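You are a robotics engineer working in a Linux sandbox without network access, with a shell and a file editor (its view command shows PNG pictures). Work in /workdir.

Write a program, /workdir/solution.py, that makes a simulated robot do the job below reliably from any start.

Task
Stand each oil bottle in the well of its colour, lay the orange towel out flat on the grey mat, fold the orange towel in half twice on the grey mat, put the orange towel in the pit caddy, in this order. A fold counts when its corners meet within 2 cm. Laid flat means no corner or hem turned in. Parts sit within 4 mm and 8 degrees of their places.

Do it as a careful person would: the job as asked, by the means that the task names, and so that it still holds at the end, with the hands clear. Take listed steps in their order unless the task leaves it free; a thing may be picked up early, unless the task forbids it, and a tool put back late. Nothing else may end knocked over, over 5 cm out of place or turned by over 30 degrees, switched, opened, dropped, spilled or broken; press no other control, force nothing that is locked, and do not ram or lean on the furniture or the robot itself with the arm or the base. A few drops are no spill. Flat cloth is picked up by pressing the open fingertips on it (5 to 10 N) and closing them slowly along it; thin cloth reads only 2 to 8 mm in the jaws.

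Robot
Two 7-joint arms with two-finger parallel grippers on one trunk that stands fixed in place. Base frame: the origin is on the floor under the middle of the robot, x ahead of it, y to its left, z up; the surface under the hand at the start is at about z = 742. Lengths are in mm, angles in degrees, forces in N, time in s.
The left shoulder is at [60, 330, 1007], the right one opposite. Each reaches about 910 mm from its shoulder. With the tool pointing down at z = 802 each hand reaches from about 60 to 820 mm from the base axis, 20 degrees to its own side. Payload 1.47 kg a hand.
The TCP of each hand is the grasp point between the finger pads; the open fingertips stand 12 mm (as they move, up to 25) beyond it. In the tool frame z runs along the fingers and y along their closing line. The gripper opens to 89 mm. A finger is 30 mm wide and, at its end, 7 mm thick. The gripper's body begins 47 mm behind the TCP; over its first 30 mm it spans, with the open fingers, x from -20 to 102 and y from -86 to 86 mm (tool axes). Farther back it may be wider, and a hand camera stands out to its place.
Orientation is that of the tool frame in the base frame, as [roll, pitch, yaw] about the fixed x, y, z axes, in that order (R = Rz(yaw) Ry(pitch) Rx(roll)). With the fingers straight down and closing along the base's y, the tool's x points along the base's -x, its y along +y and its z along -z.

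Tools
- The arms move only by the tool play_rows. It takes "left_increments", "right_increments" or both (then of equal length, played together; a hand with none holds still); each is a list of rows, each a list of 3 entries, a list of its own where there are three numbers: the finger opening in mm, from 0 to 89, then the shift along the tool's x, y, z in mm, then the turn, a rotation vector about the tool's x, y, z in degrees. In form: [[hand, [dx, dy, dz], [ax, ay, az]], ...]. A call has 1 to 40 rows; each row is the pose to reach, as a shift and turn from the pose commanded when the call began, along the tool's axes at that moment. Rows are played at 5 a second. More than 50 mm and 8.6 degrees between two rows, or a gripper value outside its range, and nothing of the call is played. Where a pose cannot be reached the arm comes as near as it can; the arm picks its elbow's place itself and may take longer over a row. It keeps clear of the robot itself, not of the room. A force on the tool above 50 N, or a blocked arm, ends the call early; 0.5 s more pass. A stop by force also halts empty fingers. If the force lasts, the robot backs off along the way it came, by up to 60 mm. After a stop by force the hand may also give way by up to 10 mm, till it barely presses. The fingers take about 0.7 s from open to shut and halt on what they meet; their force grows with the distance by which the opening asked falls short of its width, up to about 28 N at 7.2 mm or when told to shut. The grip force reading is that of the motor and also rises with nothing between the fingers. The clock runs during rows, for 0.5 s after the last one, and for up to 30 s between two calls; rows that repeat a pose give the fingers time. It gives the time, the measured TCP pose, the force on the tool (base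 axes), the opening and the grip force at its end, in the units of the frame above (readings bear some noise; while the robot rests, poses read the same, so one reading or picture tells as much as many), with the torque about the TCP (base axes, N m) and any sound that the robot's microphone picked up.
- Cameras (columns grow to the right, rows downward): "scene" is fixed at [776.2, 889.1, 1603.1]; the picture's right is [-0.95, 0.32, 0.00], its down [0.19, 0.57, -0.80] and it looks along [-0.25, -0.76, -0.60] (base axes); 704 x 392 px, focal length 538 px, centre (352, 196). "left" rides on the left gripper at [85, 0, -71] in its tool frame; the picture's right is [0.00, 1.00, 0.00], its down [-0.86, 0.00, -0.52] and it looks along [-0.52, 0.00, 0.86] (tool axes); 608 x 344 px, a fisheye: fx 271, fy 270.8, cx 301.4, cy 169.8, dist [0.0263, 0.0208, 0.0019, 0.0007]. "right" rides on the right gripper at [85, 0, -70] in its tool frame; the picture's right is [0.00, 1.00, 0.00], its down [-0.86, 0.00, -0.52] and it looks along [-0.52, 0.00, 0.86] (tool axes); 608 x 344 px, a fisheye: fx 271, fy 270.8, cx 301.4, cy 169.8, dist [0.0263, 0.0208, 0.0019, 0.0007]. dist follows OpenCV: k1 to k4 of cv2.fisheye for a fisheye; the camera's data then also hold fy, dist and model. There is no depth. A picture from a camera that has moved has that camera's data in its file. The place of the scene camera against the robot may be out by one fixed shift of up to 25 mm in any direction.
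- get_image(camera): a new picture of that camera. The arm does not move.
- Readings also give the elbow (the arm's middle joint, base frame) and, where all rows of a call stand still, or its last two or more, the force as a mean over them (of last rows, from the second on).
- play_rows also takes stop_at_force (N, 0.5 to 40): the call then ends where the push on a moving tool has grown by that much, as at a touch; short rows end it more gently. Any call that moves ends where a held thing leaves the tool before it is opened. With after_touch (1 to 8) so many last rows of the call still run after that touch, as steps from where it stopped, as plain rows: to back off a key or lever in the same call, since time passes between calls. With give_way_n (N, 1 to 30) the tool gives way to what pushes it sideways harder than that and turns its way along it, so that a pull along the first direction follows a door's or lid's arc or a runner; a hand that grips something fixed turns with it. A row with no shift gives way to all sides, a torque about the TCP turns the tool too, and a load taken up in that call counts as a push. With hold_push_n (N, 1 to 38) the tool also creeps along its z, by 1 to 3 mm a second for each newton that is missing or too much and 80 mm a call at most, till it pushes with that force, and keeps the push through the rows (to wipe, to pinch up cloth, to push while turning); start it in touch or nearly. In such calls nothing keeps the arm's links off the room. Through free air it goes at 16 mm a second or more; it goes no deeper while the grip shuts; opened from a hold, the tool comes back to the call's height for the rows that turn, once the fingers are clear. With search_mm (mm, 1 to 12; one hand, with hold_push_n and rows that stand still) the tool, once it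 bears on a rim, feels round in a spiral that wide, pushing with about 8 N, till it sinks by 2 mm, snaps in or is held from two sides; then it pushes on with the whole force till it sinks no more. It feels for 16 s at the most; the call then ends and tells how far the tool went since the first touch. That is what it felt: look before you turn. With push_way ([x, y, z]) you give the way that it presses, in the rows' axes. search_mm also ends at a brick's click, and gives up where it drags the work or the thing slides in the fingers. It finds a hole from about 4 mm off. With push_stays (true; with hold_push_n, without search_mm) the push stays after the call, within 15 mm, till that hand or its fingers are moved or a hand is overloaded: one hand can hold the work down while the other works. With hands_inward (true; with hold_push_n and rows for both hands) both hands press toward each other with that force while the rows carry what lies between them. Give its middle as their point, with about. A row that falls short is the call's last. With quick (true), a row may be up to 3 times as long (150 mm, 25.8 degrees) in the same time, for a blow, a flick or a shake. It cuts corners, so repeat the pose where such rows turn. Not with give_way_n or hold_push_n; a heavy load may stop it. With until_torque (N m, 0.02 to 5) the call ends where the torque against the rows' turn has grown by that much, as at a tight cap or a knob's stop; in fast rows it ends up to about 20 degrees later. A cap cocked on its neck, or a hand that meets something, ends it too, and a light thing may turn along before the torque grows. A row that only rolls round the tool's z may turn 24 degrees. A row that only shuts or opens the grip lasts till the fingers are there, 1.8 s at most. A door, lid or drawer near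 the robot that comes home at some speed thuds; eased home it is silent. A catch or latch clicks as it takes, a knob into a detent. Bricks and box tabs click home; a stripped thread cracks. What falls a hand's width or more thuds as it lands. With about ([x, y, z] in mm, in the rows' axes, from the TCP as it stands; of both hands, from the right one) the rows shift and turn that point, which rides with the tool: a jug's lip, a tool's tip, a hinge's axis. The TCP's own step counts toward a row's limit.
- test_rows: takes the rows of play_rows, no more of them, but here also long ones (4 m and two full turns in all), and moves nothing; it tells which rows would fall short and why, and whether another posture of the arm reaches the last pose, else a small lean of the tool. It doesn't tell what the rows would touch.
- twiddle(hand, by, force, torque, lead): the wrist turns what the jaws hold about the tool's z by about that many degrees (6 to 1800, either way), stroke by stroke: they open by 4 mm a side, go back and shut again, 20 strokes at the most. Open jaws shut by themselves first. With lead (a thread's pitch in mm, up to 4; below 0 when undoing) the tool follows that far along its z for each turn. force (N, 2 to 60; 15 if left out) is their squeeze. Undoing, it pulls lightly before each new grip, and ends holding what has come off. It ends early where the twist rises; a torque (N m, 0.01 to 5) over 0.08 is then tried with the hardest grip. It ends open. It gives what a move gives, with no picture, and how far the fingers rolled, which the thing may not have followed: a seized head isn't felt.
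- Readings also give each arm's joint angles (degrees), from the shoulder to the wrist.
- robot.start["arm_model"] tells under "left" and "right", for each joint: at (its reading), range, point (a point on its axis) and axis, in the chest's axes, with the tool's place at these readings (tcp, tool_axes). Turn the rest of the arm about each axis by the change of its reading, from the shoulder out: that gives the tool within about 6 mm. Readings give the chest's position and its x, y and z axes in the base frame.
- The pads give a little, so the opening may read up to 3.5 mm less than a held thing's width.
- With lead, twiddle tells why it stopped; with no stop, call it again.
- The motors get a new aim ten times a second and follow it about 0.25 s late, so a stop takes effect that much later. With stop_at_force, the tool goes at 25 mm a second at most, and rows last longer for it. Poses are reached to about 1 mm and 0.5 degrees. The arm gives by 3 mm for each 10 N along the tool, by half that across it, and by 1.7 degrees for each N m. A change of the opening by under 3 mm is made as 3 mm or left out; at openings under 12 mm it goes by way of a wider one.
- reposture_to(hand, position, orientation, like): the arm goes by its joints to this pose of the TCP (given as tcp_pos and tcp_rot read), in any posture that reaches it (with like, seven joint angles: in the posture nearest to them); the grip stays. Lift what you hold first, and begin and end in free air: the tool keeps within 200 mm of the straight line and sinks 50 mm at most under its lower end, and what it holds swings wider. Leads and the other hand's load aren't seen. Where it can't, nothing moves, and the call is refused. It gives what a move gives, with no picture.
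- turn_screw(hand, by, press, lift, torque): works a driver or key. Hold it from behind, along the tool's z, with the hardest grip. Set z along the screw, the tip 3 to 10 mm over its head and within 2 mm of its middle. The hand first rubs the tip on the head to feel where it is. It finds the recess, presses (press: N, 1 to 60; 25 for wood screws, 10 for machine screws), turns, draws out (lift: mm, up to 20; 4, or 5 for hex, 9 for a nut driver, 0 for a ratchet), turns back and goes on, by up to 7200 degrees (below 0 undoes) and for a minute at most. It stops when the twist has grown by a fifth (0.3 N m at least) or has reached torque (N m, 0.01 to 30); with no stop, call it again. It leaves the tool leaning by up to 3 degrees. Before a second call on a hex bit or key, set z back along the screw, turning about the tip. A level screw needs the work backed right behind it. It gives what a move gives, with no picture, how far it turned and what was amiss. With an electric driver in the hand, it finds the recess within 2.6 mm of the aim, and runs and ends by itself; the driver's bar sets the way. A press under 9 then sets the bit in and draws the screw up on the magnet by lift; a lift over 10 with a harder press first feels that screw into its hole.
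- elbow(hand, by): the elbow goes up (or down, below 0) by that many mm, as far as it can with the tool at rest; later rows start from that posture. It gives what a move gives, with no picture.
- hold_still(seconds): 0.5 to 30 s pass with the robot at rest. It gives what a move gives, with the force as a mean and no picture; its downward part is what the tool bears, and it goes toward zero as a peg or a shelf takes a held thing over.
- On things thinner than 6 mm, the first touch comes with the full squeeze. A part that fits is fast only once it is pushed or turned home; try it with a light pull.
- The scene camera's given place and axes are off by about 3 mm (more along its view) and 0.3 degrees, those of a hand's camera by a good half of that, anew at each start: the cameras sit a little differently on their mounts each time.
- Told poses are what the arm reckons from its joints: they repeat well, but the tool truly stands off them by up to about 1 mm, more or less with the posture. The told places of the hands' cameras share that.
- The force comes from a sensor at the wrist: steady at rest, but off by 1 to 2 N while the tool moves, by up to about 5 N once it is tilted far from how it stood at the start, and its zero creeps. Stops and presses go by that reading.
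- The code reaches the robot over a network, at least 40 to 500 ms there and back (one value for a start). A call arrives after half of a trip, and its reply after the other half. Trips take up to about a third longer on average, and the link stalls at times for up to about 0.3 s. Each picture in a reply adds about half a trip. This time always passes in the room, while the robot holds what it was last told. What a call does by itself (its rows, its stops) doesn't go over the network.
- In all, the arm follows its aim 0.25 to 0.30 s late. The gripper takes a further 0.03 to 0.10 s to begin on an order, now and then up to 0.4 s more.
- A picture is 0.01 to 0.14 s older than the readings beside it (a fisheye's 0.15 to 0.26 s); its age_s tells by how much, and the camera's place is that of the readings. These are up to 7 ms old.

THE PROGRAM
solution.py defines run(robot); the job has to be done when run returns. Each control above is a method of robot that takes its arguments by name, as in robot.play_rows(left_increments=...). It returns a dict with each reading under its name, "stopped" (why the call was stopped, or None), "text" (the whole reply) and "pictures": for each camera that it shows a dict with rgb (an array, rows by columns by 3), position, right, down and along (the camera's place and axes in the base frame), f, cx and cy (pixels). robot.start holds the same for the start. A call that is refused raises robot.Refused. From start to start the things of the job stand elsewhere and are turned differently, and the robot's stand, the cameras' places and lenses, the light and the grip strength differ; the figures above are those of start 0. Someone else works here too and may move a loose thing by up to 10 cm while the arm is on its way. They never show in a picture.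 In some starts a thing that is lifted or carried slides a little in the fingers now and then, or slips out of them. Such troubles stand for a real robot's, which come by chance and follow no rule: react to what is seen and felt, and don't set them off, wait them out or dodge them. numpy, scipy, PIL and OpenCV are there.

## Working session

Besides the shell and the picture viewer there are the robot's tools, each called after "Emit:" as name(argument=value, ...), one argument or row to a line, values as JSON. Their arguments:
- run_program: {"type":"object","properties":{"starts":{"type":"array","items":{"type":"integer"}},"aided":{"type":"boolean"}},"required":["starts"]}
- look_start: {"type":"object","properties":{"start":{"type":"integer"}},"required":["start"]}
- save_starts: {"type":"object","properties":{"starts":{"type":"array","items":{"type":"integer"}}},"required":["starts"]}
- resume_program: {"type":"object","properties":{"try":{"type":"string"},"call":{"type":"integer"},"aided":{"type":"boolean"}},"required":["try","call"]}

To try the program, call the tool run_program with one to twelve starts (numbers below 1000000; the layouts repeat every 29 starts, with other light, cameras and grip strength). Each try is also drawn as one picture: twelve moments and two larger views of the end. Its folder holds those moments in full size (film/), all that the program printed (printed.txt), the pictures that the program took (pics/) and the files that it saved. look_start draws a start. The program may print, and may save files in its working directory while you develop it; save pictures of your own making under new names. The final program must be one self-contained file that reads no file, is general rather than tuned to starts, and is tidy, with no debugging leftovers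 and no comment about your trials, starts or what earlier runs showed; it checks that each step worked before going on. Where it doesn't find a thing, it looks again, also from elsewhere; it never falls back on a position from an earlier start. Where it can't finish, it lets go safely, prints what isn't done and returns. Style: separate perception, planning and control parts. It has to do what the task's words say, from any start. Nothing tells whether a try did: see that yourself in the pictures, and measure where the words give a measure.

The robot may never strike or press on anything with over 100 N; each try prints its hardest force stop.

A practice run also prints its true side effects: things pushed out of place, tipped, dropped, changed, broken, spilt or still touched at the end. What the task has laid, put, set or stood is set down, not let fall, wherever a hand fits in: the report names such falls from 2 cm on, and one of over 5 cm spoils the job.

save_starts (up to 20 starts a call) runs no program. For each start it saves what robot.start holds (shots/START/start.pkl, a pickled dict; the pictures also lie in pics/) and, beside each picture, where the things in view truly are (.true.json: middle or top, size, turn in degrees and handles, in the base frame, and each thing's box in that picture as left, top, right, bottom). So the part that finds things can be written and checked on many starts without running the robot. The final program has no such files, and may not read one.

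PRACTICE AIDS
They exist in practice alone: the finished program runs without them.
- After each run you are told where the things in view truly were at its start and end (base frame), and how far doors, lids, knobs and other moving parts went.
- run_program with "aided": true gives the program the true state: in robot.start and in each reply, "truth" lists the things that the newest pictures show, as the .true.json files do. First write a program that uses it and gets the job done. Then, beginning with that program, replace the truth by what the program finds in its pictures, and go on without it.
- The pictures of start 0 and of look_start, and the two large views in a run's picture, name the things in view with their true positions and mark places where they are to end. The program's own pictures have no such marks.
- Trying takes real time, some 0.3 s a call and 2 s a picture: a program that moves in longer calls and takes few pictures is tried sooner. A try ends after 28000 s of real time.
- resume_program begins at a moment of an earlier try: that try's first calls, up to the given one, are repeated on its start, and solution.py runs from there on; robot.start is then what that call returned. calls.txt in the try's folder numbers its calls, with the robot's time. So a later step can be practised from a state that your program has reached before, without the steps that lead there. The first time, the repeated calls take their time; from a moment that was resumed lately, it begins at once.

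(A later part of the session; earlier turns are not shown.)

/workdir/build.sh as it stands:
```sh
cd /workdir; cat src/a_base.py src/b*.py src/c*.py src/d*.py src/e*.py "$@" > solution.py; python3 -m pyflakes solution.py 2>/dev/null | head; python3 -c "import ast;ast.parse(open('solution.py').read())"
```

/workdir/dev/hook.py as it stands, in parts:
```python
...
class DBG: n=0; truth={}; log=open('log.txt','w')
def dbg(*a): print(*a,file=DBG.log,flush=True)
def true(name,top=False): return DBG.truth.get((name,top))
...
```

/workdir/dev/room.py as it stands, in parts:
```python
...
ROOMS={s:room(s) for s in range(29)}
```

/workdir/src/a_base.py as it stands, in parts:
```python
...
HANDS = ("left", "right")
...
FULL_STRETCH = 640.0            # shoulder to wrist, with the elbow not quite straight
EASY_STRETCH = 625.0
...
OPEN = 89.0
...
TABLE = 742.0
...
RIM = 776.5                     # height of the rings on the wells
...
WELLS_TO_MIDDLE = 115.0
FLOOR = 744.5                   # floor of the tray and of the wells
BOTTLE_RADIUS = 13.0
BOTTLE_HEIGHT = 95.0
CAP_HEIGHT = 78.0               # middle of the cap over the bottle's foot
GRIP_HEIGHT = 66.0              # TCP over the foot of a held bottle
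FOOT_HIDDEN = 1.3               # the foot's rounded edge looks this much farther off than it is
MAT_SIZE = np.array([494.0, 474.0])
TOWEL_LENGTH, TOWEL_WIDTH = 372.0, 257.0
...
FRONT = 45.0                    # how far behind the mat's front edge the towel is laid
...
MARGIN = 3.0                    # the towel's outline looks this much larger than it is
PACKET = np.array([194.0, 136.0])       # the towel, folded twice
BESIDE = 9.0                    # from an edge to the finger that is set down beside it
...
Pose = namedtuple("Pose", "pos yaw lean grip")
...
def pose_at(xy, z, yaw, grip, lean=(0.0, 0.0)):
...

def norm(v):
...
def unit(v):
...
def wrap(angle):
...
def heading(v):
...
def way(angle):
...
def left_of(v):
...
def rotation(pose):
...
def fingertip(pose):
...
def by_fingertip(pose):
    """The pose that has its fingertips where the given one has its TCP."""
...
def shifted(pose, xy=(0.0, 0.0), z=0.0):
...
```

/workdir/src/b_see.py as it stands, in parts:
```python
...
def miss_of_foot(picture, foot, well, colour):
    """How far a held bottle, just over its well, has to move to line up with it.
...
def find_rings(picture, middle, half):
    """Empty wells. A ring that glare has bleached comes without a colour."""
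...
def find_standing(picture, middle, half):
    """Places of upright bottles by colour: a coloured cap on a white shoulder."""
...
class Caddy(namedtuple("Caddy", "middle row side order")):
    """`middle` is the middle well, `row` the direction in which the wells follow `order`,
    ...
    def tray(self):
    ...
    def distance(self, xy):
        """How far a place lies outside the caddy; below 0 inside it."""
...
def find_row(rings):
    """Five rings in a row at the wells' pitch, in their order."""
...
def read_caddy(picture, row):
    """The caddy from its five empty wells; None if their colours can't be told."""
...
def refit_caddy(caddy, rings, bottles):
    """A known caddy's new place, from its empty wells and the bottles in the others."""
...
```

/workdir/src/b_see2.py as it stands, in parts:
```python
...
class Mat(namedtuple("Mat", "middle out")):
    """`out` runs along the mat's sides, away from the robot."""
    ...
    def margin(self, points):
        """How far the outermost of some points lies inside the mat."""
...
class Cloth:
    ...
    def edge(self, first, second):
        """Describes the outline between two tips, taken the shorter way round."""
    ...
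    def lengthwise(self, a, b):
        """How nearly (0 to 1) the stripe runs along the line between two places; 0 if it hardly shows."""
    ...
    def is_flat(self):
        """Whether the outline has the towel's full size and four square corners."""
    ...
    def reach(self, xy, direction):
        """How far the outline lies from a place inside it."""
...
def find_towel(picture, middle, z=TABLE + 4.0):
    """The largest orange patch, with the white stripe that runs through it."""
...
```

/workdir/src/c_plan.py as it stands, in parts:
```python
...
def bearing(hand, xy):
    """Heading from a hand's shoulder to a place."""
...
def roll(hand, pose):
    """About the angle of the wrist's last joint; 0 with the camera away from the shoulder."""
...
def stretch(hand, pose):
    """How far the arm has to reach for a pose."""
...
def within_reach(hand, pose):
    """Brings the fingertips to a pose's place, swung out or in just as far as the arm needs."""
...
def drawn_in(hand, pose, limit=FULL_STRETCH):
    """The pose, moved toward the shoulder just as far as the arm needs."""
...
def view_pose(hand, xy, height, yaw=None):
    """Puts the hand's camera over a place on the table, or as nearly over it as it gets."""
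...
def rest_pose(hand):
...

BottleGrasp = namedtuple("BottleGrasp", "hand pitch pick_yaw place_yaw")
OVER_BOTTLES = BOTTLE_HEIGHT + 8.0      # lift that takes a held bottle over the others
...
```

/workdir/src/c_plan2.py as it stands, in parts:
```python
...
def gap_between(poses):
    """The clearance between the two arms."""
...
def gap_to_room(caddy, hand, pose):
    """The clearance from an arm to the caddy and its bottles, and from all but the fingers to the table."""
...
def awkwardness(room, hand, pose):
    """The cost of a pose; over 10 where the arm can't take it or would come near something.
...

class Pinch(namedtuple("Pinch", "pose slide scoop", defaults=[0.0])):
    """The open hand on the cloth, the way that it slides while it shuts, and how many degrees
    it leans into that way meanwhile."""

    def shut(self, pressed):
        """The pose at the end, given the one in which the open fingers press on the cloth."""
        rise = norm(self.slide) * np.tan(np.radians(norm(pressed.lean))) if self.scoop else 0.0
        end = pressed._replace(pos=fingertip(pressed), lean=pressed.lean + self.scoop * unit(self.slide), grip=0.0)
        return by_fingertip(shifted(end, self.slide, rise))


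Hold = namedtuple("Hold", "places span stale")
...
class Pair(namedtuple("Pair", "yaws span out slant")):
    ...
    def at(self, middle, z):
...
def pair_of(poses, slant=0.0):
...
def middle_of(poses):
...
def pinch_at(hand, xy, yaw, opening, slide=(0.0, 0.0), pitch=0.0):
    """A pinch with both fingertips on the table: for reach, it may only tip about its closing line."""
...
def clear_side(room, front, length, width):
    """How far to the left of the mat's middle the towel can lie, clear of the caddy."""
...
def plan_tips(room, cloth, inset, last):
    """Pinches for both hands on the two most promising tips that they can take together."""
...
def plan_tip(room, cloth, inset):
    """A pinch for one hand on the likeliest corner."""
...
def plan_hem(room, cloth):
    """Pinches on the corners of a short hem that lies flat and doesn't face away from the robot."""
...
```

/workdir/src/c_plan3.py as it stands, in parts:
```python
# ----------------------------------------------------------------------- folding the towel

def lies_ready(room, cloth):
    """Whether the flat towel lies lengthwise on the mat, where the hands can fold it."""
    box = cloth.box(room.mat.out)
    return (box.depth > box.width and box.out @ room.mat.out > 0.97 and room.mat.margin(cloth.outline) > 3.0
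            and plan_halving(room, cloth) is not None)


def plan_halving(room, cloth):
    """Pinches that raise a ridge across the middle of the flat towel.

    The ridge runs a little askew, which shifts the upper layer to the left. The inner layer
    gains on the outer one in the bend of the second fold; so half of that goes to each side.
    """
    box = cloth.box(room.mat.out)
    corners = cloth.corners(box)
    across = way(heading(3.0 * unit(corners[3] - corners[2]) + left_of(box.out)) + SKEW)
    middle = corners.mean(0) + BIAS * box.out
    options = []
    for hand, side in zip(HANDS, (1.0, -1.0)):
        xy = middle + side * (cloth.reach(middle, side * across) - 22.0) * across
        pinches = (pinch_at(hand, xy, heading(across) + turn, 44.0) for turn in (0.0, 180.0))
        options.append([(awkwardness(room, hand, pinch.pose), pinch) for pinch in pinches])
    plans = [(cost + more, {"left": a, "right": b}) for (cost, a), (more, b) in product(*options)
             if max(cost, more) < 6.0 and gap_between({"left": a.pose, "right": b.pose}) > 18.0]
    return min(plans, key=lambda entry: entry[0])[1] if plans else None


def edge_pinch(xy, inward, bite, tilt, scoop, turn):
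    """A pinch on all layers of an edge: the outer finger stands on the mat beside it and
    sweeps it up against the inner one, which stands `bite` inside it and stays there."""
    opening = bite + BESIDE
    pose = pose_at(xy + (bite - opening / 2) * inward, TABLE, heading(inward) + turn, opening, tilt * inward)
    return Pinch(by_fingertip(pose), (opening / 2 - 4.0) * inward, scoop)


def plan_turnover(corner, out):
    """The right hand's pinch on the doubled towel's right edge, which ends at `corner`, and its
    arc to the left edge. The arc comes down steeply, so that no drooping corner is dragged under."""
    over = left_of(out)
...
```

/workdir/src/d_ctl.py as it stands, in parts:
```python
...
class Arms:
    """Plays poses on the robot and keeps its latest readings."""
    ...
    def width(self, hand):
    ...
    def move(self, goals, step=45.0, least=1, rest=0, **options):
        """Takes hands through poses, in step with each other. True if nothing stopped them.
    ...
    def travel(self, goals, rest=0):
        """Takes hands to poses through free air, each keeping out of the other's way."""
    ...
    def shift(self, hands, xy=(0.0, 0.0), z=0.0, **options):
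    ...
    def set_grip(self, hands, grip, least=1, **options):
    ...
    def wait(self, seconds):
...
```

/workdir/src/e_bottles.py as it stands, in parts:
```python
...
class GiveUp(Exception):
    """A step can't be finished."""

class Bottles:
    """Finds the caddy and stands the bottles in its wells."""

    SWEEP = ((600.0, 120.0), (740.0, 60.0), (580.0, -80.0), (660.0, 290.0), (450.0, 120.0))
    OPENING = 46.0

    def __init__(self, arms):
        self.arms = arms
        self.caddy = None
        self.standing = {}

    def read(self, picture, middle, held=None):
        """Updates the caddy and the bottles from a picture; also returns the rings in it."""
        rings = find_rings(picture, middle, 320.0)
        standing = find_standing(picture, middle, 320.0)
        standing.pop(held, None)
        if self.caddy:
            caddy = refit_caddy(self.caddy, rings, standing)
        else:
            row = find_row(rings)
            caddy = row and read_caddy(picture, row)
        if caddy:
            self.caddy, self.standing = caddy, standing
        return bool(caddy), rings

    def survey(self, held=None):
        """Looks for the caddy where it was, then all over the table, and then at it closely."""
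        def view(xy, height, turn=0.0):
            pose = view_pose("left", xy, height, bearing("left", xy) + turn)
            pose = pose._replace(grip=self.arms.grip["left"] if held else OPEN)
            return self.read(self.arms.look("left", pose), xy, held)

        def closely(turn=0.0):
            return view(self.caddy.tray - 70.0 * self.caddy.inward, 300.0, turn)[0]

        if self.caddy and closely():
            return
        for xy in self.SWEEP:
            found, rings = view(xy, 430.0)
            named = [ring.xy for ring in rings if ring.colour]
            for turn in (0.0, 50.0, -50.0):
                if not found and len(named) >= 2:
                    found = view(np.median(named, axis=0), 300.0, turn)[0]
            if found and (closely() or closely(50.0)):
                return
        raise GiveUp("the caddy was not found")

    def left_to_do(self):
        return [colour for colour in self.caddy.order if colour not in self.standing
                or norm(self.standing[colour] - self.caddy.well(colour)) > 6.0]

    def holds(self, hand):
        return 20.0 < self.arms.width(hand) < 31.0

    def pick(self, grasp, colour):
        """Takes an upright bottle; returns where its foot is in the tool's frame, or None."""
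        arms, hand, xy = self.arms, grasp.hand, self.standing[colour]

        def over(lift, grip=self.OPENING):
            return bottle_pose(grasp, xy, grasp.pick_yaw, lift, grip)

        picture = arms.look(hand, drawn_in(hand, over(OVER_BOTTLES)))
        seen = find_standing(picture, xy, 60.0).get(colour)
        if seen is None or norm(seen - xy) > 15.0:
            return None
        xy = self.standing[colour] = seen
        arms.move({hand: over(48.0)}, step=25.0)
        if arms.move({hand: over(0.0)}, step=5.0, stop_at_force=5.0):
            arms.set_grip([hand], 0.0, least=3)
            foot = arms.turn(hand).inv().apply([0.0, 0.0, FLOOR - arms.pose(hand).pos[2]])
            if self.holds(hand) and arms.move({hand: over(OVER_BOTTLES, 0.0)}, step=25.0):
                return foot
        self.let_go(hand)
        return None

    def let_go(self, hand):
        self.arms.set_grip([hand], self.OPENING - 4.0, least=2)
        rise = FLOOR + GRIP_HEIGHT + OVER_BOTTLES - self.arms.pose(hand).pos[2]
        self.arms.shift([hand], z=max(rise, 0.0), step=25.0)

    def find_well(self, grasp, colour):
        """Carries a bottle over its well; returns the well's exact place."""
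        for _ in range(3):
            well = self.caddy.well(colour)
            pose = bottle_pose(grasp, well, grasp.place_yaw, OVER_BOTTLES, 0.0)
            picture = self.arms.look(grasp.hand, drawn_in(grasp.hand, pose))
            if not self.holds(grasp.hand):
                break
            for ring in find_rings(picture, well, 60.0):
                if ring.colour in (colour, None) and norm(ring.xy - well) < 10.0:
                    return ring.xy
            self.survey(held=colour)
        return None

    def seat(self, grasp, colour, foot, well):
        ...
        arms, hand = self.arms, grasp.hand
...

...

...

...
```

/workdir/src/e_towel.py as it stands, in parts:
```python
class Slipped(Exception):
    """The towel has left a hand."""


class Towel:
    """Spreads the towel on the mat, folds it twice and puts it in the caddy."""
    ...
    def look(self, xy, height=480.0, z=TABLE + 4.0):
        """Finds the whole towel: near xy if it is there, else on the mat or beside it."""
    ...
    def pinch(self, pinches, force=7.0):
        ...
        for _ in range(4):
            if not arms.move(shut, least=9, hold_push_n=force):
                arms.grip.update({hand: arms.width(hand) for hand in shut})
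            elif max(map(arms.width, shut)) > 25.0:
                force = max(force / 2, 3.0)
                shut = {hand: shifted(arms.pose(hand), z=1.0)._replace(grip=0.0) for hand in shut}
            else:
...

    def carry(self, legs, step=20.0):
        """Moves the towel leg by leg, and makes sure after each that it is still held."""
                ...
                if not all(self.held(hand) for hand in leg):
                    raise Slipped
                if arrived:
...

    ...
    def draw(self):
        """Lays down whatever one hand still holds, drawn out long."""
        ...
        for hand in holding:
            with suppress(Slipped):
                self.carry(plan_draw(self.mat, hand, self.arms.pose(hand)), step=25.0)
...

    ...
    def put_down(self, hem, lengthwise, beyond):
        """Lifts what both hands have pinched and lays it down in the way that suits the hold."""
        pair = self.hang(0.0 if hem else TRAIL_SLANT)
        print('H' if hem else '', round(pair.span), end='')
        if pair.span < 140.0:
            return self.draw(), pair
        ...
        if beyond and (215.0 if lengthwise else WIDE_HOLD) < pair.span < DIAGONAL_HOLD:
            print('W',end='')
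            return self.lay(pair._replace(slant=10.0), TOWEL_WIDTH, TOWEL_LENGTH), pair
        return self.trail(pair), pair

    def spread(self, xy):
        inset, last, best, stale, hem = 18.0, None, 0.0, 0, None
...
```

View /workdir/pics/m.png

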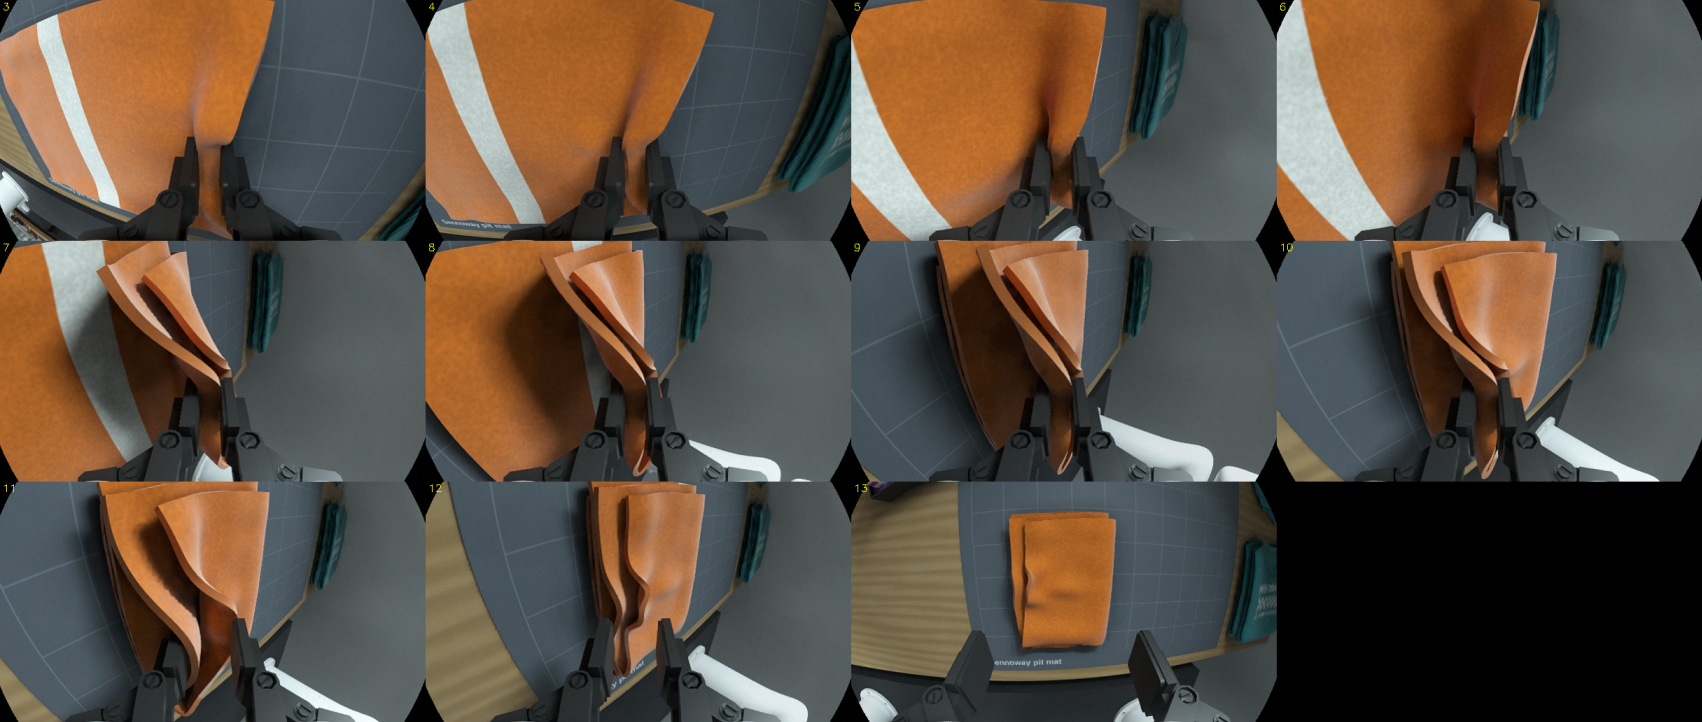

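```bash
cd /workdir; cp -r src src_bak2; python - <<'E'
import re
def sub(f,a,b,cnt=1):
    s=open(f).read(); assert a in s,(f,a[:60]); open(f,'w').write(s.replace(a,b,cnt))
# ---- pinch with legs
sub('src/c_plan2.py','''class Pinch(namedtuple("Pinch", "pose slide scoop", defaults=[0.0])):
    """The open hand on the cloth, the way that it slides while it shuts, and how many degrees
    it leans into that way meanwhile."""

    def shut(self, pressed):
        """The pose at the end, given the one in which the open fingers press on the cloth."""
        rise = norm(self.slide) * np.tan(np.radians(norm(pressed.lean))) if self.scoop else 0.0
        end = pressed._replace(pos=fingertip(pressed), lean=pressed.lean + self.scoop * unit(self.slide), grip=0.0)
        return by_fingertip(shifted(end, self.slide, rise))
''','''class Pinch(namedtuple("Pinch", "pose slide")):
    """The open hand on the cloth, and the way that it slides while it shuts."""

    def shut(self, pressed):
        """Poses that shut the hand, given the one in which its open fingers press on the cloth."""
        return [shifted(pressed, self.slide)._replace(grip=0.0)]


class EdgePinch(namedtuple("EdgePinch", "pose inward scoop")):
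    """The inner finger stands still on the cloth while the outer one sweeps the edge up against it.
    The hand leans `scoop` degrees further meanwhile, which keeps the outer finger on the mat."""

    def shut(self, pressed):
        def half_gap(tilt, gap):
            level, upward = gap / 2 * way(tilt)
            return np.array([*(level * self.inward), upward])

        tilt = pressed.lean @ self.inward
        inner, lean = fingertip(pressed) + half_gap(tilt, pressed.grip), pressed.lean + self.scoop * self.inward
        return [by_fingertip(Pose(inner - half_gap(tilt + self.scoop, gap), pressed.yaw, lean, grip))
                for gap, grip in ((pressed.grip / 2, pressed.grip / 2), (9.0, 0.0))]
''')
open('src/c_plan3.py','w').write('''

# ----------------------------------------------------------------------- folding the towel

def lies_ready(room, cloth):
    """Whether the flat towel lies lengthwise on the mat, where the hands can fold it."""
    box = cloth.box(room.mat.out)
    return (box.depth > box.width and box.out @ room.mat.out > 0.97 and room.mat.margin(cloth.outline) > 3.0
            and plan_halving(room, cloth) is not None)


def plan_halving(room, cloth):
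    """Pinches that raise a ridge across the middle of the flat towel."""
    box = cloth.box(room.mat.out)
    corners = cloth.corners(box)
    middle, across = corners.mean(0), unit(3.0 * unit(corners[3] - corners[2]) + left_of(box.out))
    options = []
    for hand, side in zip(HANDS, (1.0, -1.0)):
        xy = middle + side * (cloth.reach(middle, side * across) - 22.0) * across
        pinches = (pinch_at(hand, xy, heading(across) + turn, 44.0) for turn in (0.0, 180.0))
        options.append([(awkwardness(room, hand, pinch.pose), pinch) for pinch in pinches])
    plans = [(cost + more, {"left": a, "right": b}) for (cost, a), (more, b) in product(*options)
             if max(cost, more) < 6.0 and gap_between({"left": a.pose, "right": b.pose}) > 18.0]
    return min(plans, key=lambda entry: entry[0])[1] if plans else None


def plan_doubling(room, poses):
    """Legs that lift the ridge till both halves hang, and legs that lay them down together.

    In the bend of the second fold the inner layer gains on the outer one. The left hand leans
    as the halves touch down; that shifts the upper half to the left, and so shares out that gain.
    """
    mat, pair, side = room.mat, pair_of(poses), packet_side(room)
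    legs = []
    for depth, z, share in ((200.0, 198.0, 1.0), (160.0, 153.0, 1.0), (100.0, 98.0, 0.7), (20.0, 25.0, 0.2), (0.0, 8.0, 0.0)):
        legs.append({hand: within_reach(hand, pose_at(
            mat.place(FRONT + 15.0 + depth, side + sign * pair.span / 2), TABLE + z,
            heading(mat.out) + pair.yaws[hand], 0.0, share * lean * mat.out))
            for hand, sign, lean in (("left", 1.0, P['lean1']), ("right", -1.0, 0.0))})
    return [pair.at(middle_of(poses), TABLE + 208.0), legs[0]], legs[1:]


def edge_pinch(xy, inward, bite, tilt, scoop, turn):
    """A pinch on all layers of an edge, with one finger beside it and one `bite` inside it."""
    opening = bite + BESIDE
    pose = pose_at(xy + (bite - opening / 2) * inward, TABLE, heading(inward) + turn, opening, tilt * inward)
    return EdgePinch(by_fingertip(pose), inward, scoop)


def plan_turnover(corner, out):
    """The right hand's pinch on the doubled towel's right edge, which ends at `corner`, and the
    legs that roll that edge over to the left one.

    The hand stays low and leans far: the curved cloth is stiff enough to carry its corners.
    """
    over, bite = left_of(out), P['bite2']
    start, end = corner - 100.0 * out, P['end2'] - bite
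    pinch = edge_pinch(start, over, bite, 12.0, P['scoop2'], -90.0)
    stops = ((bite + 4.0, 22.0, 10.0), (bite + 8.0, 40.0, 45.0), (bite + 30.0, 52.0, 62.0), (bite + 70.0, 58.0, 62.0),
             (end - 70.0, 54.0, 58.0), (end - 20.0, 44.0, 48.0), (end, 32.0, 42.0))
    return pinch, [{"right": by_fingertip(pose_at(start + along * over + P['skew2'] * along / end * out, TABLE + z, pinch.pose.yaw, 0.0, -lean * over))}
                   for along, z, lean in stops]


def plan_release(pose, opening):
    """Poses in which a leaning hand raises its upper finger and draws the lower one from under an edge."""
    aside = -unit(pose.lean)
    closing = rotation(pose).apply([0.0, 1.0, 0.0])
    opened = pose._replace(pos=pose.pos + (opening / 2 - 6.0) * np.sign(closing[2]) * closing, grip=opening)
    return [opened, shifted(opened, 40.0 * aside, 14.0)]


def corner_pinch(room, corner, out):
    """The left hand's pinch on the packet's far left corner, where the towel's four corners lie."""
    pinches = (edge_pinch(corner, way(heading(out) - 135.0), P['bite3'], 14.0, P['scoop3'], turn) for turn in (90.0, -90.0))
    turn = heading(room.caddy.inward) - heading(out)

    def cost(pinch):
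        stowed = pose_at(room.caddy.tray + 60.0 * room.caddy.inward, TABLE, pinch.pose.yaw + turn, 0.0)
        return awkwardness(room, "left", pinch.pose) + max(abs(roll("left", stowed)) - 125.0, 0.0) / 3.0

    return min(pinches, key=cost)


def packet_side(room):
    """Where to lay the doubled towel, so that the hands have room to fold it again and to pick it up."""
    mat, far = room.mat, FRONT + PACKET[0]

    def cost(side):
        pinch, legs = plan_turnover(mat.place(far, side - TOWEL_WIDTH / 2), mat.out)
        folding = [pinch.pose] + [leg["right"] for leg in legs[-3:]] + plan_release(legs[-1]["right"], 30.0)
        pinch = corner_pinch(room, mat.place(far, side + TOWEL_WIDTH / 2 + 20.0), mat.out)
        taking = [pinch.pose] + pinch.shut(shifted(pinch.pose, z=6.0))
        return (max(awkwardness(room, "right", pose) for pose in folding)
                + max(awkwardness(room, "left", pose) for pose in taking) + abs(side - 40.0) / 100.0)

    return min(np.arange(-95.0, clear_side(room, FRONT, PACKET[0] + 30.0, TOWEL_WIDTH + 20.0) + 1.0, 5.0), key=cost)


# ----------------------------------------------------------------------- stowing the towel

def along_diagonal(corner, out, turn, stops):
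    """Legs of the left hand, which holds the packet's corner, over the diagonal that starts there."""
    inward = way(heading(out) - 135.0)
    diagonal = -unit(PACKET @ [out, left_of(out)])
    return [{"left": within_reach("left", pose_at(corner + (P['bite3'] - 4.0) * inward + along * diagonal, TABLE + z,
                                                  heading(inward) + turn, 0.0, lean * inward))} for along, z, lean in stops]


def plan_raising(corner, out, turn):
    """Legs that peel the packet off the mat by its corner, till it hangs higher than the bottles."""
    lean = 14.0 + P['scoop3']
    return along_diagonal(corner, out, turn, ((15.0, 75.0, lean), (60.0, 145.0, 14.0), (135.0, 260.0, 0.0), (135.0, 345.0, 0.0)))


def plan_lowering(caddy, turn):
    """Legs that lay the hanging packet along the tray, with the hand ending away from the bottles."""
    corner = caddy.tray + (PACKET / 2 - INSET) @ [caddy.inward, left_of(caddy.inward)]
    a = P['lean3']
    return along_diagonal(corner, caddy.inward, turn, (
        (135.0, 345.0, 0.0), (145.0, 255.0, a), (150.0, 217.0, a), (120.0, 177.0, a), (80.0, 118.0, a),
        (35.0, 65.0, (a + 14.0) / 2), (0.0, 28.0, 14.0), (-20.0, 15.0, 14.0)))


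def plan_fetch(caddy, cloth):
    """A pinch for the left hand on a towel that lies in the tray, clear of the walls and the bottles."""
    axes = np.array([caddy.inward, left_of(caddy.inward)])
    inside = cloth.outline + 45.0 * np.array([unit(cloth.middle - xy) for xy in cloth.outline])
    offsets = (inside - caddy.tray) @ axes.T
    best = offsets[np.linalg.norm(offsets - [60.0, 30.0], axis=1).argmin()]
    xy = caddy.tray + np.clip(best, [-10.0, -45.0], [70.0, 45.0]) @ axes
    pinches = (pinch_at("left", xy, heading(caddy.inward) + turn, 36.0) for turn in (0.0, 90.0, -90.0, 180.0))
    return {"left": min(pinches, key=lambda pinch: abs(roll("left", pinch.pose)))}
''')
# ---- bottles
s=open('src/c_plan.py').read(); i=s.index('BottleGrasp = namedtuple')
open('src/c_plan.py','w').write(s[:i]+'''Grip = namedtuple("Grip", "depth height width opening release turns pitches")
Grip.__doc__ = """Where a bottle is held: how far beyond the TCP and how high over its foot; its width there;
the openings for taking and leaving it; and the yaws against the row and the pitches that fit at a well."""
BY_BODY = Grip(0.0, 66.0, 26.0, 46.0, 42.0, (0.0, 180.0), range(0, 21, 5))
BY_CAP = Grip(17.0, 80.0, 18.0, 38.0, 26.0, (90.0, -90.0), range(15, 41, 5))
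OVER_BOTTLES = BOTTLE_HEIGHT + 8.0      # lift that takes a held bottle over the others


class BottleGrasp(namedtuple("BottleGrasp", "grip pitch pick_yaw place_yaw")):
    def pose(self, xy, yaw, lift, opening):
        """The pose of the left hand round an upright bottle that is `lift` above the caddy's floor."""
        z = FLOOR + self.grip.height + lift + (0.1 * self.pitch if self.grip is BY_BODY else 0.0)
        pose = pose_at(xy, z, yaw, opening, self.pitch * way(yaw))
        return pose._replace(pos=pose.pos - rotation(pose).apply([0.0, 0.0, self.grip.depth]))


def finger_room(xy, yaw, opening, others):
    """The clearance between open fingers round a bottle and other upright bottles."""
    offsets = np.abs((np.reshape(others, (-1, 2)) - xy) @ np.transpose([way(yaw), left_of(way(yaw))]))
    beyond = (offsets - [15.0, opening / 2 + 12.0]).clip(0)
    return np.linalg.norm(beyond, axis=1).min(initial=99.0) - BOTTLE_RADIUS


def plan_bottle(caddy, bottle, colour, others):
    """The most upright way to carry a bottle to its well.

    Fingers round its body have to close across the row, to pass the bottles beside it. Where the
    arm doesn't reach the row in that way, they hold the cap and close along the row.
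    """
    well, options = caddy.well(colour), []
    for grip in (BY_BODY, BY_CAP):
        for pitch, turn, skew, aside in product(grip.pitches, grip.turns, (0, -10, 10), (0, -30, 30, -60, 60, 90)):
            yaw = heading(caddy.row) + turn + skew
            grasp = BottleGrasp(grip, pitch, (bearing("left", bottle) if pitch else yaw) + aside, yaw)
            poses = grasp.pose(bottle, grasp.pick_yaw, OVER_BOTTLES, 0.0), grasp.pose(well, yaw, OVER_BOTTLES, 0.0)
            need, wrist = max(stretch("left", pose) for pose in poses), max(abs(roll("left", pose)) for pose in poses)
            cost = (pitch + 0.7 * abs(skew) + 0.05 * (wrist + abs(aside)) + 0.5 * max(wrist - 110.0, 0.0)
                    + 0.2 * max(need - EASY_STRETCH, 0.0) + 5.0 * max(need - FULL_STRETCH, 0.0) + 15.0 * (grip is BY_CAP)
                    + 4.0 * max(3.0 - finger_room(bottle, grasp.pick_yaw, grip.opening, others), 0.0))
            options.append((cost, grasp))
    return min(options, key=lambda entry: entry[0])[1]
''')
sub('src/a_base.py','GRIP_HEIGHT = 66.0              # TCP over the foot of a held bottle\n','')
s=open('src/e_bottles.py').read(); i=s.index('class Bottles:')
open('src/e_bottles.py','w').write(s[:i]+'''class Bottles:
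    """Finds the caddy and stands the bottles in its wells, with the left hand."""

    SWEEP = ((600.0, 120.0), (740.0, 60.0), (580.0, -80.0), (660.0, 290.0), (450.0, 120.0))

    def __init__(self, arms):
        self.arms = arms
        self.caddy = None
        self.standing = {}

    def read(self, picture, middle, held=None):
        """Updates the caddy and the bottles from a picture; also returns the rings in it."""
        rings = find_rings(picture, middle, 320.0)
        standing = find_standing(picture, middle, 320.0)
        standing.pop(held, None)
        if self.caddy:
            caddy = refit_caddy(self.caddy, rings, standing)
        else:
            row = find_row(rings)
            caddy = row and read_caddy(picture, row)
        if caddy:
            self.caddy, self.standing = caddy, standing
        return bool(caddy), rings

    def survey(self, held=None, turn=0.0):
        """Looks for the caddy where it was, then all over the table, and then at it closely."""
        def view(xy, height, turn=0.0):
            pose = view_pose("left", xy, height, bearing("left", xy) + turn)
            pose = pose._replace(grip=self.arms.grip["left"] if held else OPEN)
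            return self.read(self.arms.look("left", pose), xy, held)

        def closely(turn):
            return view(self.caddy.tray - 70.0 * self.caddy.inward, 300.0, turn)[0]

        if self.caddy and (closely(turn) or closely(turn + 50.0)):
            return
        for xy in self.SWEEP:
            found, rings = view(xy, 430.0)
            named = [ring.xy for ring in rings if ring.colour]
            for aside in (0.0, 50.0, -50.0):
                if not found and len(named) >= 2:
                    found = view(np.median(named, axis=0), 300.0, aside)[0]
            if found and (closely(turn) or closely(turn + 50.0)):
                return
        raise GiveUp("the caddy was not found")

    def left_to_do(self):
        return [colour for colour in self.caddy.order if colour not in self.standing
                or norm(self.standing[colour] - self.caddy.well(colour)) > 6.0]

    def holds(self, grasp):
        return abs(self.arms.width("left") - grasp.grip.width + 0.5) < 5.0

    def lift(self, grasp):
        """How high the foot of a bottle is that the hand holds as planned."""
        return self.arms.pose("left").pos[2] - grasp.pose((0.0, 0.0), 0.0, 0.0, 0.0).pos[2]

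    def pick(self, grasp, colour):
        """Takes an upright bottle; returns where its foot is in the tool's frame, or None."""
        arms, xy = self.arms, self.standing[colour]

        def over(lift, opening=grasp.grip.opening):
            return grasp.pose(xy, grasp.pick_yaw, lift, opening)

        picture = arms.look("left", drawn_in("left", over(OVER_BOTTLES)))
        seen = find_standing(picture, xy, 60.0).get(colour)
        if seen is None or norm(seen - xy) > 15.0:
            return None
        xy = self.standing[colour] = seen
        arms.move({"left": over(48.0)}, step=25.0)
        if arms.move({"left": over(0.0)}, step=5.0, stop_at_force=5.0):
            arms.set_grip(["left"], 0.0, least=3)
            held = arms.pose("left").pos + arms.turn("left").apply([0.0, 0.0, grasp.grip.depth])
            foot = arms.turn("left").inv().apply([*held[:2], FLOOR] - arms.pose("left").pos)
            if self.holds(grasp) and arms.move({"left": over(OVER_BOTTLES, 0.0)}, step=25.0):
                return foot
        self.let_go(grasp)
        return None

    def let_go(self, grasp):
        self.arms.set_grip(["left"], grasp.grip.release, least=2)
        self.arms.shift(["left"], z=max(OVER_BOTTLES - self.lift(grasp), 0.0), step=25.0)

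    def find_well(self, grasp, colour):
        """Carries a bottle over its well; returns the well's exact place."""
        for _ in range(3):
            well = self.caddy.well(colour)
            picture = self.arms.look("left", drawn_in("left", grasp.pose(well, grasp.place_yaw, OVER_BOTTLES, 0.0)))
            if not self.holds(grasp):
                break
            for ring in find_rings(picture, well, 60.0):
                if ring.colour in (colour, None) and norm(ring.xy - well) < 10.0:
                    return ring.xy
            self.survey(held=colour)
        return None

    def line_up(self, grasp, colour, foot, well, offset):
        """Moves the held bottle, just over its well, to a small offset from the well's middle."""
        arms = self.arms
        for _ in range(2):
            place = arms.pose("left").pos + arms.turn("left").apply(foot)
            miss = miss_of_foot(arms.picture("left"), place, well, colour) if self.holds(grasp) else None
            if miss is None:
                return False
            if norm(miss + offset) > 0.5:
                arms.shift(["left"], miss + offset, rest=2)
            if norm(miss + offset) < 2.0:
                break
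        return True

    def seat(self, grasp, colour, foot, well):
        """Lines the held bottle up with its well and lowers it in. True once it stands in it."""
        arms, axes = self.arms, np.array([way(grasp.place_yaw), way(grasp.place_yaw + 90.0)])
        seated = grasp.pose(well, grasp.place_yaw, 0.0, 0.0)
        arms.move({"left": shifted(seated, z=RIM - FLOOR + 22.0)}, step=25.0)
        if not arms.move({"left": shifted(seated, z=RIM - FLOOR + 3.0)}, step=5.0, rest=2, stop_at_force=3.0):
            arms.shift(["left"], z=4.0, rest=2)
        for offset in ((0, 0), (0, 0), (-1, 0), (1, 0), (0, 1), (0, -1), (-2, 0), (2, 0)):
            if not self.line_up(grasp, colour, foot, well, 1.1 * (offset @ axes)):
                return False
            above = self.lift(grasp)
            if arms.shift(["left"], z=-12.0, step=1.5, stop_at_force=3.0):
                arms.shift(["left"], z=-4.0 - self.lift(grasp), step=4.0, stop_at_force=5.0)
            dbg('SEAT', colour, offset, round(self.lift(grasp), 1))
            if self.lift(grasp) < 12.0:
                return True
            arms.shift(["left"], z=above - self.lift(grasp), rest=2)
        return False

    def put_back(self, grasp, xy):
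        arms = self.arms
        arms.shift(["left"], z=max(OVER_BOTTLES - self.lift(grasp), 0.0))
        arms.move({"left": [grasp.pose(xy, grasp.pick_yaw, lift, 0.0) for lift in (OVER_BOTTLES, 30.0)]}, step=25.0)
        arms.move({"left": grasp.pose(xy, grasp.pick_yaw, -5.0, 0.0)}, step=4.0, stop_at_force=4.0)

    def plan(self, colour):
        others = [xy for name, xy in self.standing.items() if name != colour]
        return plan_bottle(self.caddy, self.standing[colour], colour, others)

    def stand(self, colour):
        """Takes one bottle to its well, or else puts it back. True if it went in."""
        grasp = self.plan(colour)
        dbg(colour, grasp)
        foot = self.pick(grasp, colour)
        if foot is None:
            dbg('NOPICK')
            return False
        home = np.array([self.caddy.row, self.caddy.inward]) @ (self.standing[colour] - self.caddy.middle)
        well = self.find_well(grasp, colour)
        done = well is not None and self.seat(grasp, colour, foot, well)
        if done:
            self.standing[colour] = well
        elif self.holds(grasp):
            dbg('PUTBACK')
            self.put_back(grasp, self.caddy.middle + home @ [self.caddy.row, self.caddy.inward])
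        self.let_go(grasp)
        return done

    def stand_all(self):
        """Fills the wells in the order that leaves the camera a clear view of each."""
        for turn in (0.0, 0.0, 40.0, -40.0) * 3:
            self.survey(turn=turn)
            if not self.left_to_do():
                return
            colours = [colour for colour in self.left_to_do() if colour in self.standing]
            dbg('survey', self.caddy, self.standing, self.left_to_do())
            if colours and way(self.plan(colours[0]).place_yaw) @ self.caddy.row < 0.0:
                colours.reverse()
            for colour in colours:
                if not self.stand(colour):
                    break
        raise GiveUp("not every bottle could be stood in its well")


''')
s=open('src/e_towel.py').read()
i=s.index('    def spread(self, xy):')
s=s[:i]+'''    def fetch(self):
        """Takes the towel out of the tray and draws it out on the mat."""
        pinches = plan_fetch(self.bottles.caddy, self.cloth)
        if self.pinch(pinches, 5.0):
            pose = pinches["left"].pose
            self.arms.move({"left": within_reach("left", pose_at(pose.pos, TABLE + 460.0, pose.yaw, 0.0))}, step=25.0)
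            return self.draw()
        return self.cloth.middle

    def spread(self, xy):
        """Lifts the towel by its tips and lays it down again, till it lies flat and ready for folding."""
        inset, last, best, stale, hem = 18.0, None, 0.0, 0, None
        for _ in range(ROUNDS):
            cloth = self.look(xy)
            dbg('SPREAD', DBG.n, round(cloth.spread, 2))
            if cloth.is_flat() and lies_ready(self.room, cloth):
                return
            if self.bottles.caddy.distance(cloth.middle) < 0.0:
                xy = self.fetch()
                continue
            best, stale = (cloth.spread, 0) if cloth.spread > best + 0.05 else (best, stale + 1)
            hem = None if hem and cloth.spread < 0.8 else plan_hem(self.room, cloth)
            pinches = hem or stale < 5 and plan_tips(self.room, cloth, inset, last and last._replace(stale=stale))
            if not pinches:
                pinches, best = plan_tip(self.room, cloth, inset), 0.0
            if not self.pinch(pinches):
                xy, inset = cloth.middle, min(inset + 8.0, 42.0)
                continue
            inset = 18.0
            try:
                if len(pinches) == 1:
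                    xy, last = self.draw(), None
                    continue
                left, right = (fingertip(pose)[:2] for pose in self.poses().values())
                xy, pair = self.put_down(hem, cloth.lengthwise(left, right) > 0.7,
                                         left_of(right - left) @ (cloth.middle - left) > 0.0)
                last = Hold(np.array([fingertip(pose)[:2] for pose in self.poses().values()]), pair.span, 0)
            except Setback:
                dbg('SLIP')
                xy, last = self.draw(), None
        raise GiveUp("the towel could not be laid flat")

    def take(self, pinches, force):
        if not self.pinch(pinches, force):
            raise Setback("the pinch missed the towel")

    def fold_across(self):
        """Lifts the towel by the middles of its long hems and lays it down doubled."""
        self.take(plan_halving(self.room, self.cloth), 7.0)
        up, down = plan_doubling(self.room, self.poses())
        self.carry(up)
        self.arms.wait(1.0)
        self.carry(down, step=15.0)
        self.let_go(HANDS, 30.0)
        self.look(middle_of(down[-1]) + TOWEL_LENGTH / 4 * self.mat.out, 330.0, TABLE + 6.0)

    def fold_along(self):
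        """Turns the right edge of the doubled towel over onto the left one."""
        box = self.cloth.box(self.mat.out)
        near, far = self.cloth.corners(box)[1:3]
        out = unit(far - near)
        pinch, legs = plan_turnover(far + MARGIN * left_of(out), out)
        self.take({"right": pinch}, 12.0)
        P['w2'] = self.arms.width('right')
        self.carry(legs, step=12.0)
        self.arms.move({"right": plan_release(self.arms.pose("right"), 30.0)}, step=8.0, least=5)
        self.arms.shift(["right"], z=120.0)
        self.look(box.place(0.0, box.width / 4), 260.0, TABLE + 12.0)

    def stow(self):
        """Takes the packet by its four corners and lays it in the tray."""
        arms, caddy = self.arms, self.bottles.caddy
        corner, out = self.cloth.stack(self.mat.out)
        pinch = corner_pinch(self.room, corner, out)
        turn = wrap(pinch.pose.yaw - heading(pinch.inward))
        self.take({"left": pinch}, 12.0)
        P['w3'] = self.arms.width('left')
        self.carry(plan_raising(corner, out, turn), step=15.0)
        legs = plan_lowering(caddy, turn)
        self.carry(legs[:1])
        arms.wait(1.0)
        self.carry(legs[1:], step=12.0)
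        aside = 13.0 * way(heading(caddy.inward) + 45.0)
        arms.move({"left": shifted(arms.pose("left"), aside)._replace(grip=38.0)}, least=6, rest=2)
        arms.shift(["left"], z=50.0, step=12.0)
        arms.move({"left": drawn_in("left", shifted(arms.pose("left"), z=100.0))})
'''
s=s.replace('''class Slipped(Exception):
    """The towel has left a hand."""''','''class Setback(Exception):
    """A step went wrong, and the towel has to be spread anew."""''').replace('raise Slipped','raise Setback("the towel slipped")').replace('suppress(Slipped)','suppress(Setback)')
s=s.replace("""        print('H' if hem else '', round(pair.span), end='')\n""","").replace("""            print('W',end='')\n""","")
s=s.replace('''            if not arms.move(shut, least=9, hold_push_n=force):
                arms.grip.update({hand: arms.width(hand) for hand in shut})
''','''            if not arms.move(shut, least=9 // max(map(len, shut.values())) + 1, hold_push_n=force):
                arms.grip.update({hand: arms.width(hand) for hand in shut})
                shut = {hand: poses[-1:] for hand, poses in shut.items()}
''').replace('''{hand: shifted(arms.pose(hand), z=1.0)._replace(grip=0.0) for hand in shut}''','''{hand: [shifted(arms.pose(hand), z=1.0)._replace(grip=0.0)] for hand in shut}''')
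open('src/e_towel.py','w').write(s)
E
cat > dev/x3.py <<'E'
ROUNDS=30; INSET=np.array([6.,8.])
P=dict(lean1=60.,bite2=30.,end2=267.,scoop2=6.,skew2=0.,bite3=48.,scoop3=16.,lean3=0.)
def cs(): return np.array(true('orange towel')['own_corners'],float)
def iv(v): return '(%s)'%','.join('%d'%round(x) for x in v)
def size(T,out=None):
    box=T.cloth.box(T.mat.out if out is None else out); return f'[{DBG.n}] {box.depth:.0f}x{box.width:.0f}'
def setup(robot,caddy,mat):
    A=Arms(robot); B=Bottles(A); T=Towel(A,B); T.mat=Mat(np.array(mat,float),way(0.))
    inward=way(caddy[2]+90.); row=-left_of(inward)
    B.caddy=Caddy(np.array(caddy[:2])-WELLS_TO_MIDDLE*inward,row,1,('green','yellow','red','blue','purple'))
    return A,B,T
def offs(ids,out):
    c=cs()[ids]; return (c[:,:2]-c[0,:2])@np.array([out,left_of(out)]).T
def stack(ids,out=way(0.)):
    c=cs()[ids]; e=offs(ids,out); dbg('IDS',DBG.n,ids)
    return ' '.join(n+iv(v) for n,v in zip('BCD',e[1:]))+f" max {max(norm((a-b)[:2]) for a,b in combinations(c,2)):.0f}"
def order():
    c=cs(); o=sorted(range(4),key=lambda i:c[i,0]); a,d=sorted(o[:2],key=lambda i:-c[i,1]); b,cc=sorted(o[2:],key=lambda i:-c[i,1]); return [a,b,cc,d]
def order2():
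    c=cs(); o=sorted(range(4),key=lambda i:-c[i,1]); a,b=sorted(o[:2],key=lambda i:c[i,2]); d,cc=sorted(o[2:],key=lambda i:c[i,2]); return [a,b,cc,d]
E
cat > dev/e67.py <<'E'
def run(robot):
    A,B,T=setup(robot,(631,3,-166),(465,-255))
    T.look(T.mat.place(150,40),330.,TABLE+6); ids=order2()
    T.fold_along(); print(P['w2'],size(T),stack(ids))
    corner,out=T.cloth.stack(T.mat.out)
    A.travel({'right':rest_pose('right')}); A.look('left',view_pose('left',corner,170.))
    T.stow(); cad=B.caddy
    T.cloth=find_towel(A.look('left',view_pose('left',cad.tray,280.)),cad.tray,TABLE+14)
    print(P['w3'],size(T,cad.inward),stack(ids,cad.inward),'A at',iv(np.array([cad.inward,left_of(cad.inward)])@(cs()[ids[0],:2]-cad.tray)),'z',iv(cs()[ids,2]-742))
    corner,out=T.cloth.stack(cad.inward); A.look('left',view_pose('left',corner,190.))
E
sh build.sh dev/x3.py dev/e67.py dev/hook.py; cat > dev/chk_p.py <<'E'
import sys; sys.path.insert(0,'/workdir/dev')
from room import *
for s,room in ROOMS.items():
    m=room.mat; side=packet_side(room); far=FRONT+PACKET[0]
    pinch,legs=plan_turnover(m.place(far,side-128),m.out); corner=m.place(far,side+138); cp=corner_pinch(room,corner,m.out); turn=wrap(cp.pose.yaw-heading(cp.inward))
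    low=plan_lowering(room.caddy,turn); up=plan_raising(corner,m.out,turn); inw=way(heading(room.caddy.inward)-135)
    fold=[l['right'] for l in legs]+plan_release(legs[-1]['right'],30.)
    g=plan_bottle(room.caddy,room.caddy.tray-50*room.caddy.inward,room.caddy.order[4],[])
    print(s,np.int32(m.middle),'side',side,'awk %.1f %.1f %.1f'%(awkwardness(room,'right',pinch.pose),max(awkwardness(room,'right',p) for p in fold),awkwardness(room,'left',cp.pose)),'gap %.0f %.0f'%(min(gap_to_room(room.caddy,'right',p) for p in fold),min(gap_to_room(room.caddy,'left',p) for p in cp.shut(shifted(cp.pose,z=6)))),'stretch %.0f'%max(stretch('left',p) for p in cp.shut(cp.pose)),'lean',[(round(l['left'].lean@inw),round(l['left'].lean@left_of(inw))) for l in (low[3],low[-1])],'cap' if g.grip is BY_CAP else '',g.pitch)
E
python dev/chk_p.py
```

```text
0 [ 565 -305] side 30.0 awk 0.5 2.5 0.6 gap 14 23 stretch 617 lean [(-1, 3), (6, 16)]  0
1 [ 465 -255] side 40.0 awk 0.5 2.5 0.6 gap 15 19 stretch 501 lean [(0, 0), (-13, 1)]  0
2 [ 465 -205] side -80.0 awk 0.5 2.5 0.6 gap 15 24 stretch 544 lean [(0, 0), (14, 0)]  0
3 [ 515 -305] side 30.0 awk 0.5 2.5 0.6 gap 15 25 stretch 577 lean [(0, 0), (10, 8)]  0
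4 [ 515 -155] side -95.0 awk 0.5 2.5 0.6 gap 15 23 stretch 562 lean [(0, 0), (14, 0)]  0
5 [ 465 -205] side 40.0 awk 0.5 2.5 0.6 gap 15 29 stretch 474 lean [(0, 0), (14, 0)]  0
6 [ 515 -105] side -60.0 awk 0.5 2.5 0.6 gap 15 21 stretch 517 lean [(0, 0), (10, 8)]  0
7 [ 465 -255] side -85.0 awk 0.5 2.5 0.6 gap 15 23 stretch 582 lean [(0, 0), (8, 0)]  0
8 [ 515 -255] side 40.0 awk 0.5 2.5 0.6 gap 15 24 stretch 542 lean [(-3, 5), (-5, 24)]  0
9 [ 565 -105] side 25.0 awk 0.5 2.5 0.6 gap 15 25 stretch 529 lean [(0, 0), (1, 16)]  0
10 [ 515 -205] side -60.0 awk 0.5 2.5 0.6 gap 15 22 stretch 571 lean [(0, 0), (11, -1)]  0
11 [ 615 -205] side 35.0 awk 0.5 2.5 0.6 gap 15 26 stretch 609 lean [(-3, 5), (-4, 24)]  0
12 [ 515 -305] side -20.0 awk 0.5 2.5 0.6 gap 15 19 stretch 608 lean [(0, 0), (-18, 17)]  0
13 [ 615 -205] side -65.0 awk 0.5 2.5 6.0 gap 15 24 stretch 656 lean [(0, 0), (-9, -6)]  0
14 [ 565 -105] side -85.0 awk 0.5 2.5 0.6 gap 15 25 stretch 573 lean [(0, 0), (14, 0)]  10
15 [ 565 -155] side -80.0 awk 0.5 2.5 0.6 gap 14 29 stretch 595 lean [(0, 0), (13, 3)]  0
16 [ 565 -155] side 40.0 awk 0.5 2.5 0.6 gap 15 20 stretch 541 lean [(0, 0), (-21, 18)]  0
17 [ 565 -155] side 30.0 awk 0.5 2.5 0.6 gap 15 23 stretch 545 lean [(0, 0), (-1, 19)]  0
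18 [ 515 -255] side -20.0 awk 0.5 2.5 0.6 gap 15 26 stretch 577 lean [(0, 0), (14, 0)] cap 15
19 [ 465 -305] side -85.0 awk 0.5 2.5 0.6 gap 15 23 stretch 618 lean [(0, 0), (-1, 0)]  0
20 [ 465 -105] side 40.0 awk 0.5 2.5 0.6 gap 15 29 stretch 430 lean [(0, 0), (14, 0)]  0
21 [ 615 -155] side -65.0 awk 0.5 2.5 0.6 gap 15 26 stretch 631 lean [(0, 0), (14, 0)] cap 20
22 [ 565 -155] side 5.0 awk 0.5 2.5 0.6 gap 15 26 stretch 555 lean [(0, 0), (0, 16)]  0
23 [ 465 -105] side 40.0 awk 0.5 2.5 0.6 gap 15 29 stretch 430 lean [(0, 0), (1, -7)]  0
24 [ 465 -255] side 40.0 awk 0.5 2.5 0.6 gap 15 14 stretch 501 lean [(0, 0), (-3, -5)]  0
25 [ 565 -255] side 30.0 awk 0.5 2.5 0.6 gap 15 22 stretch 590 lean [(-1, 3), (4, 19)]  0
26 [ 565 -255] side -70.0 awk 0.5 2.5 2.3 gap 15 25 stretch 647 lean [(9, 8), (14, 0)]  20
27 [ 465 -255] side 40.0 awk 0.5 2.5 0.6 gap 15 20 stretch 501 lean [(0, 0), (5, 15)]  0
28 [ 515 -255] side 20.0 awk 0.5 2.5 0.6 gap 15 23 stretch 553 lean [(0, 0), (8, 7)]  0
```

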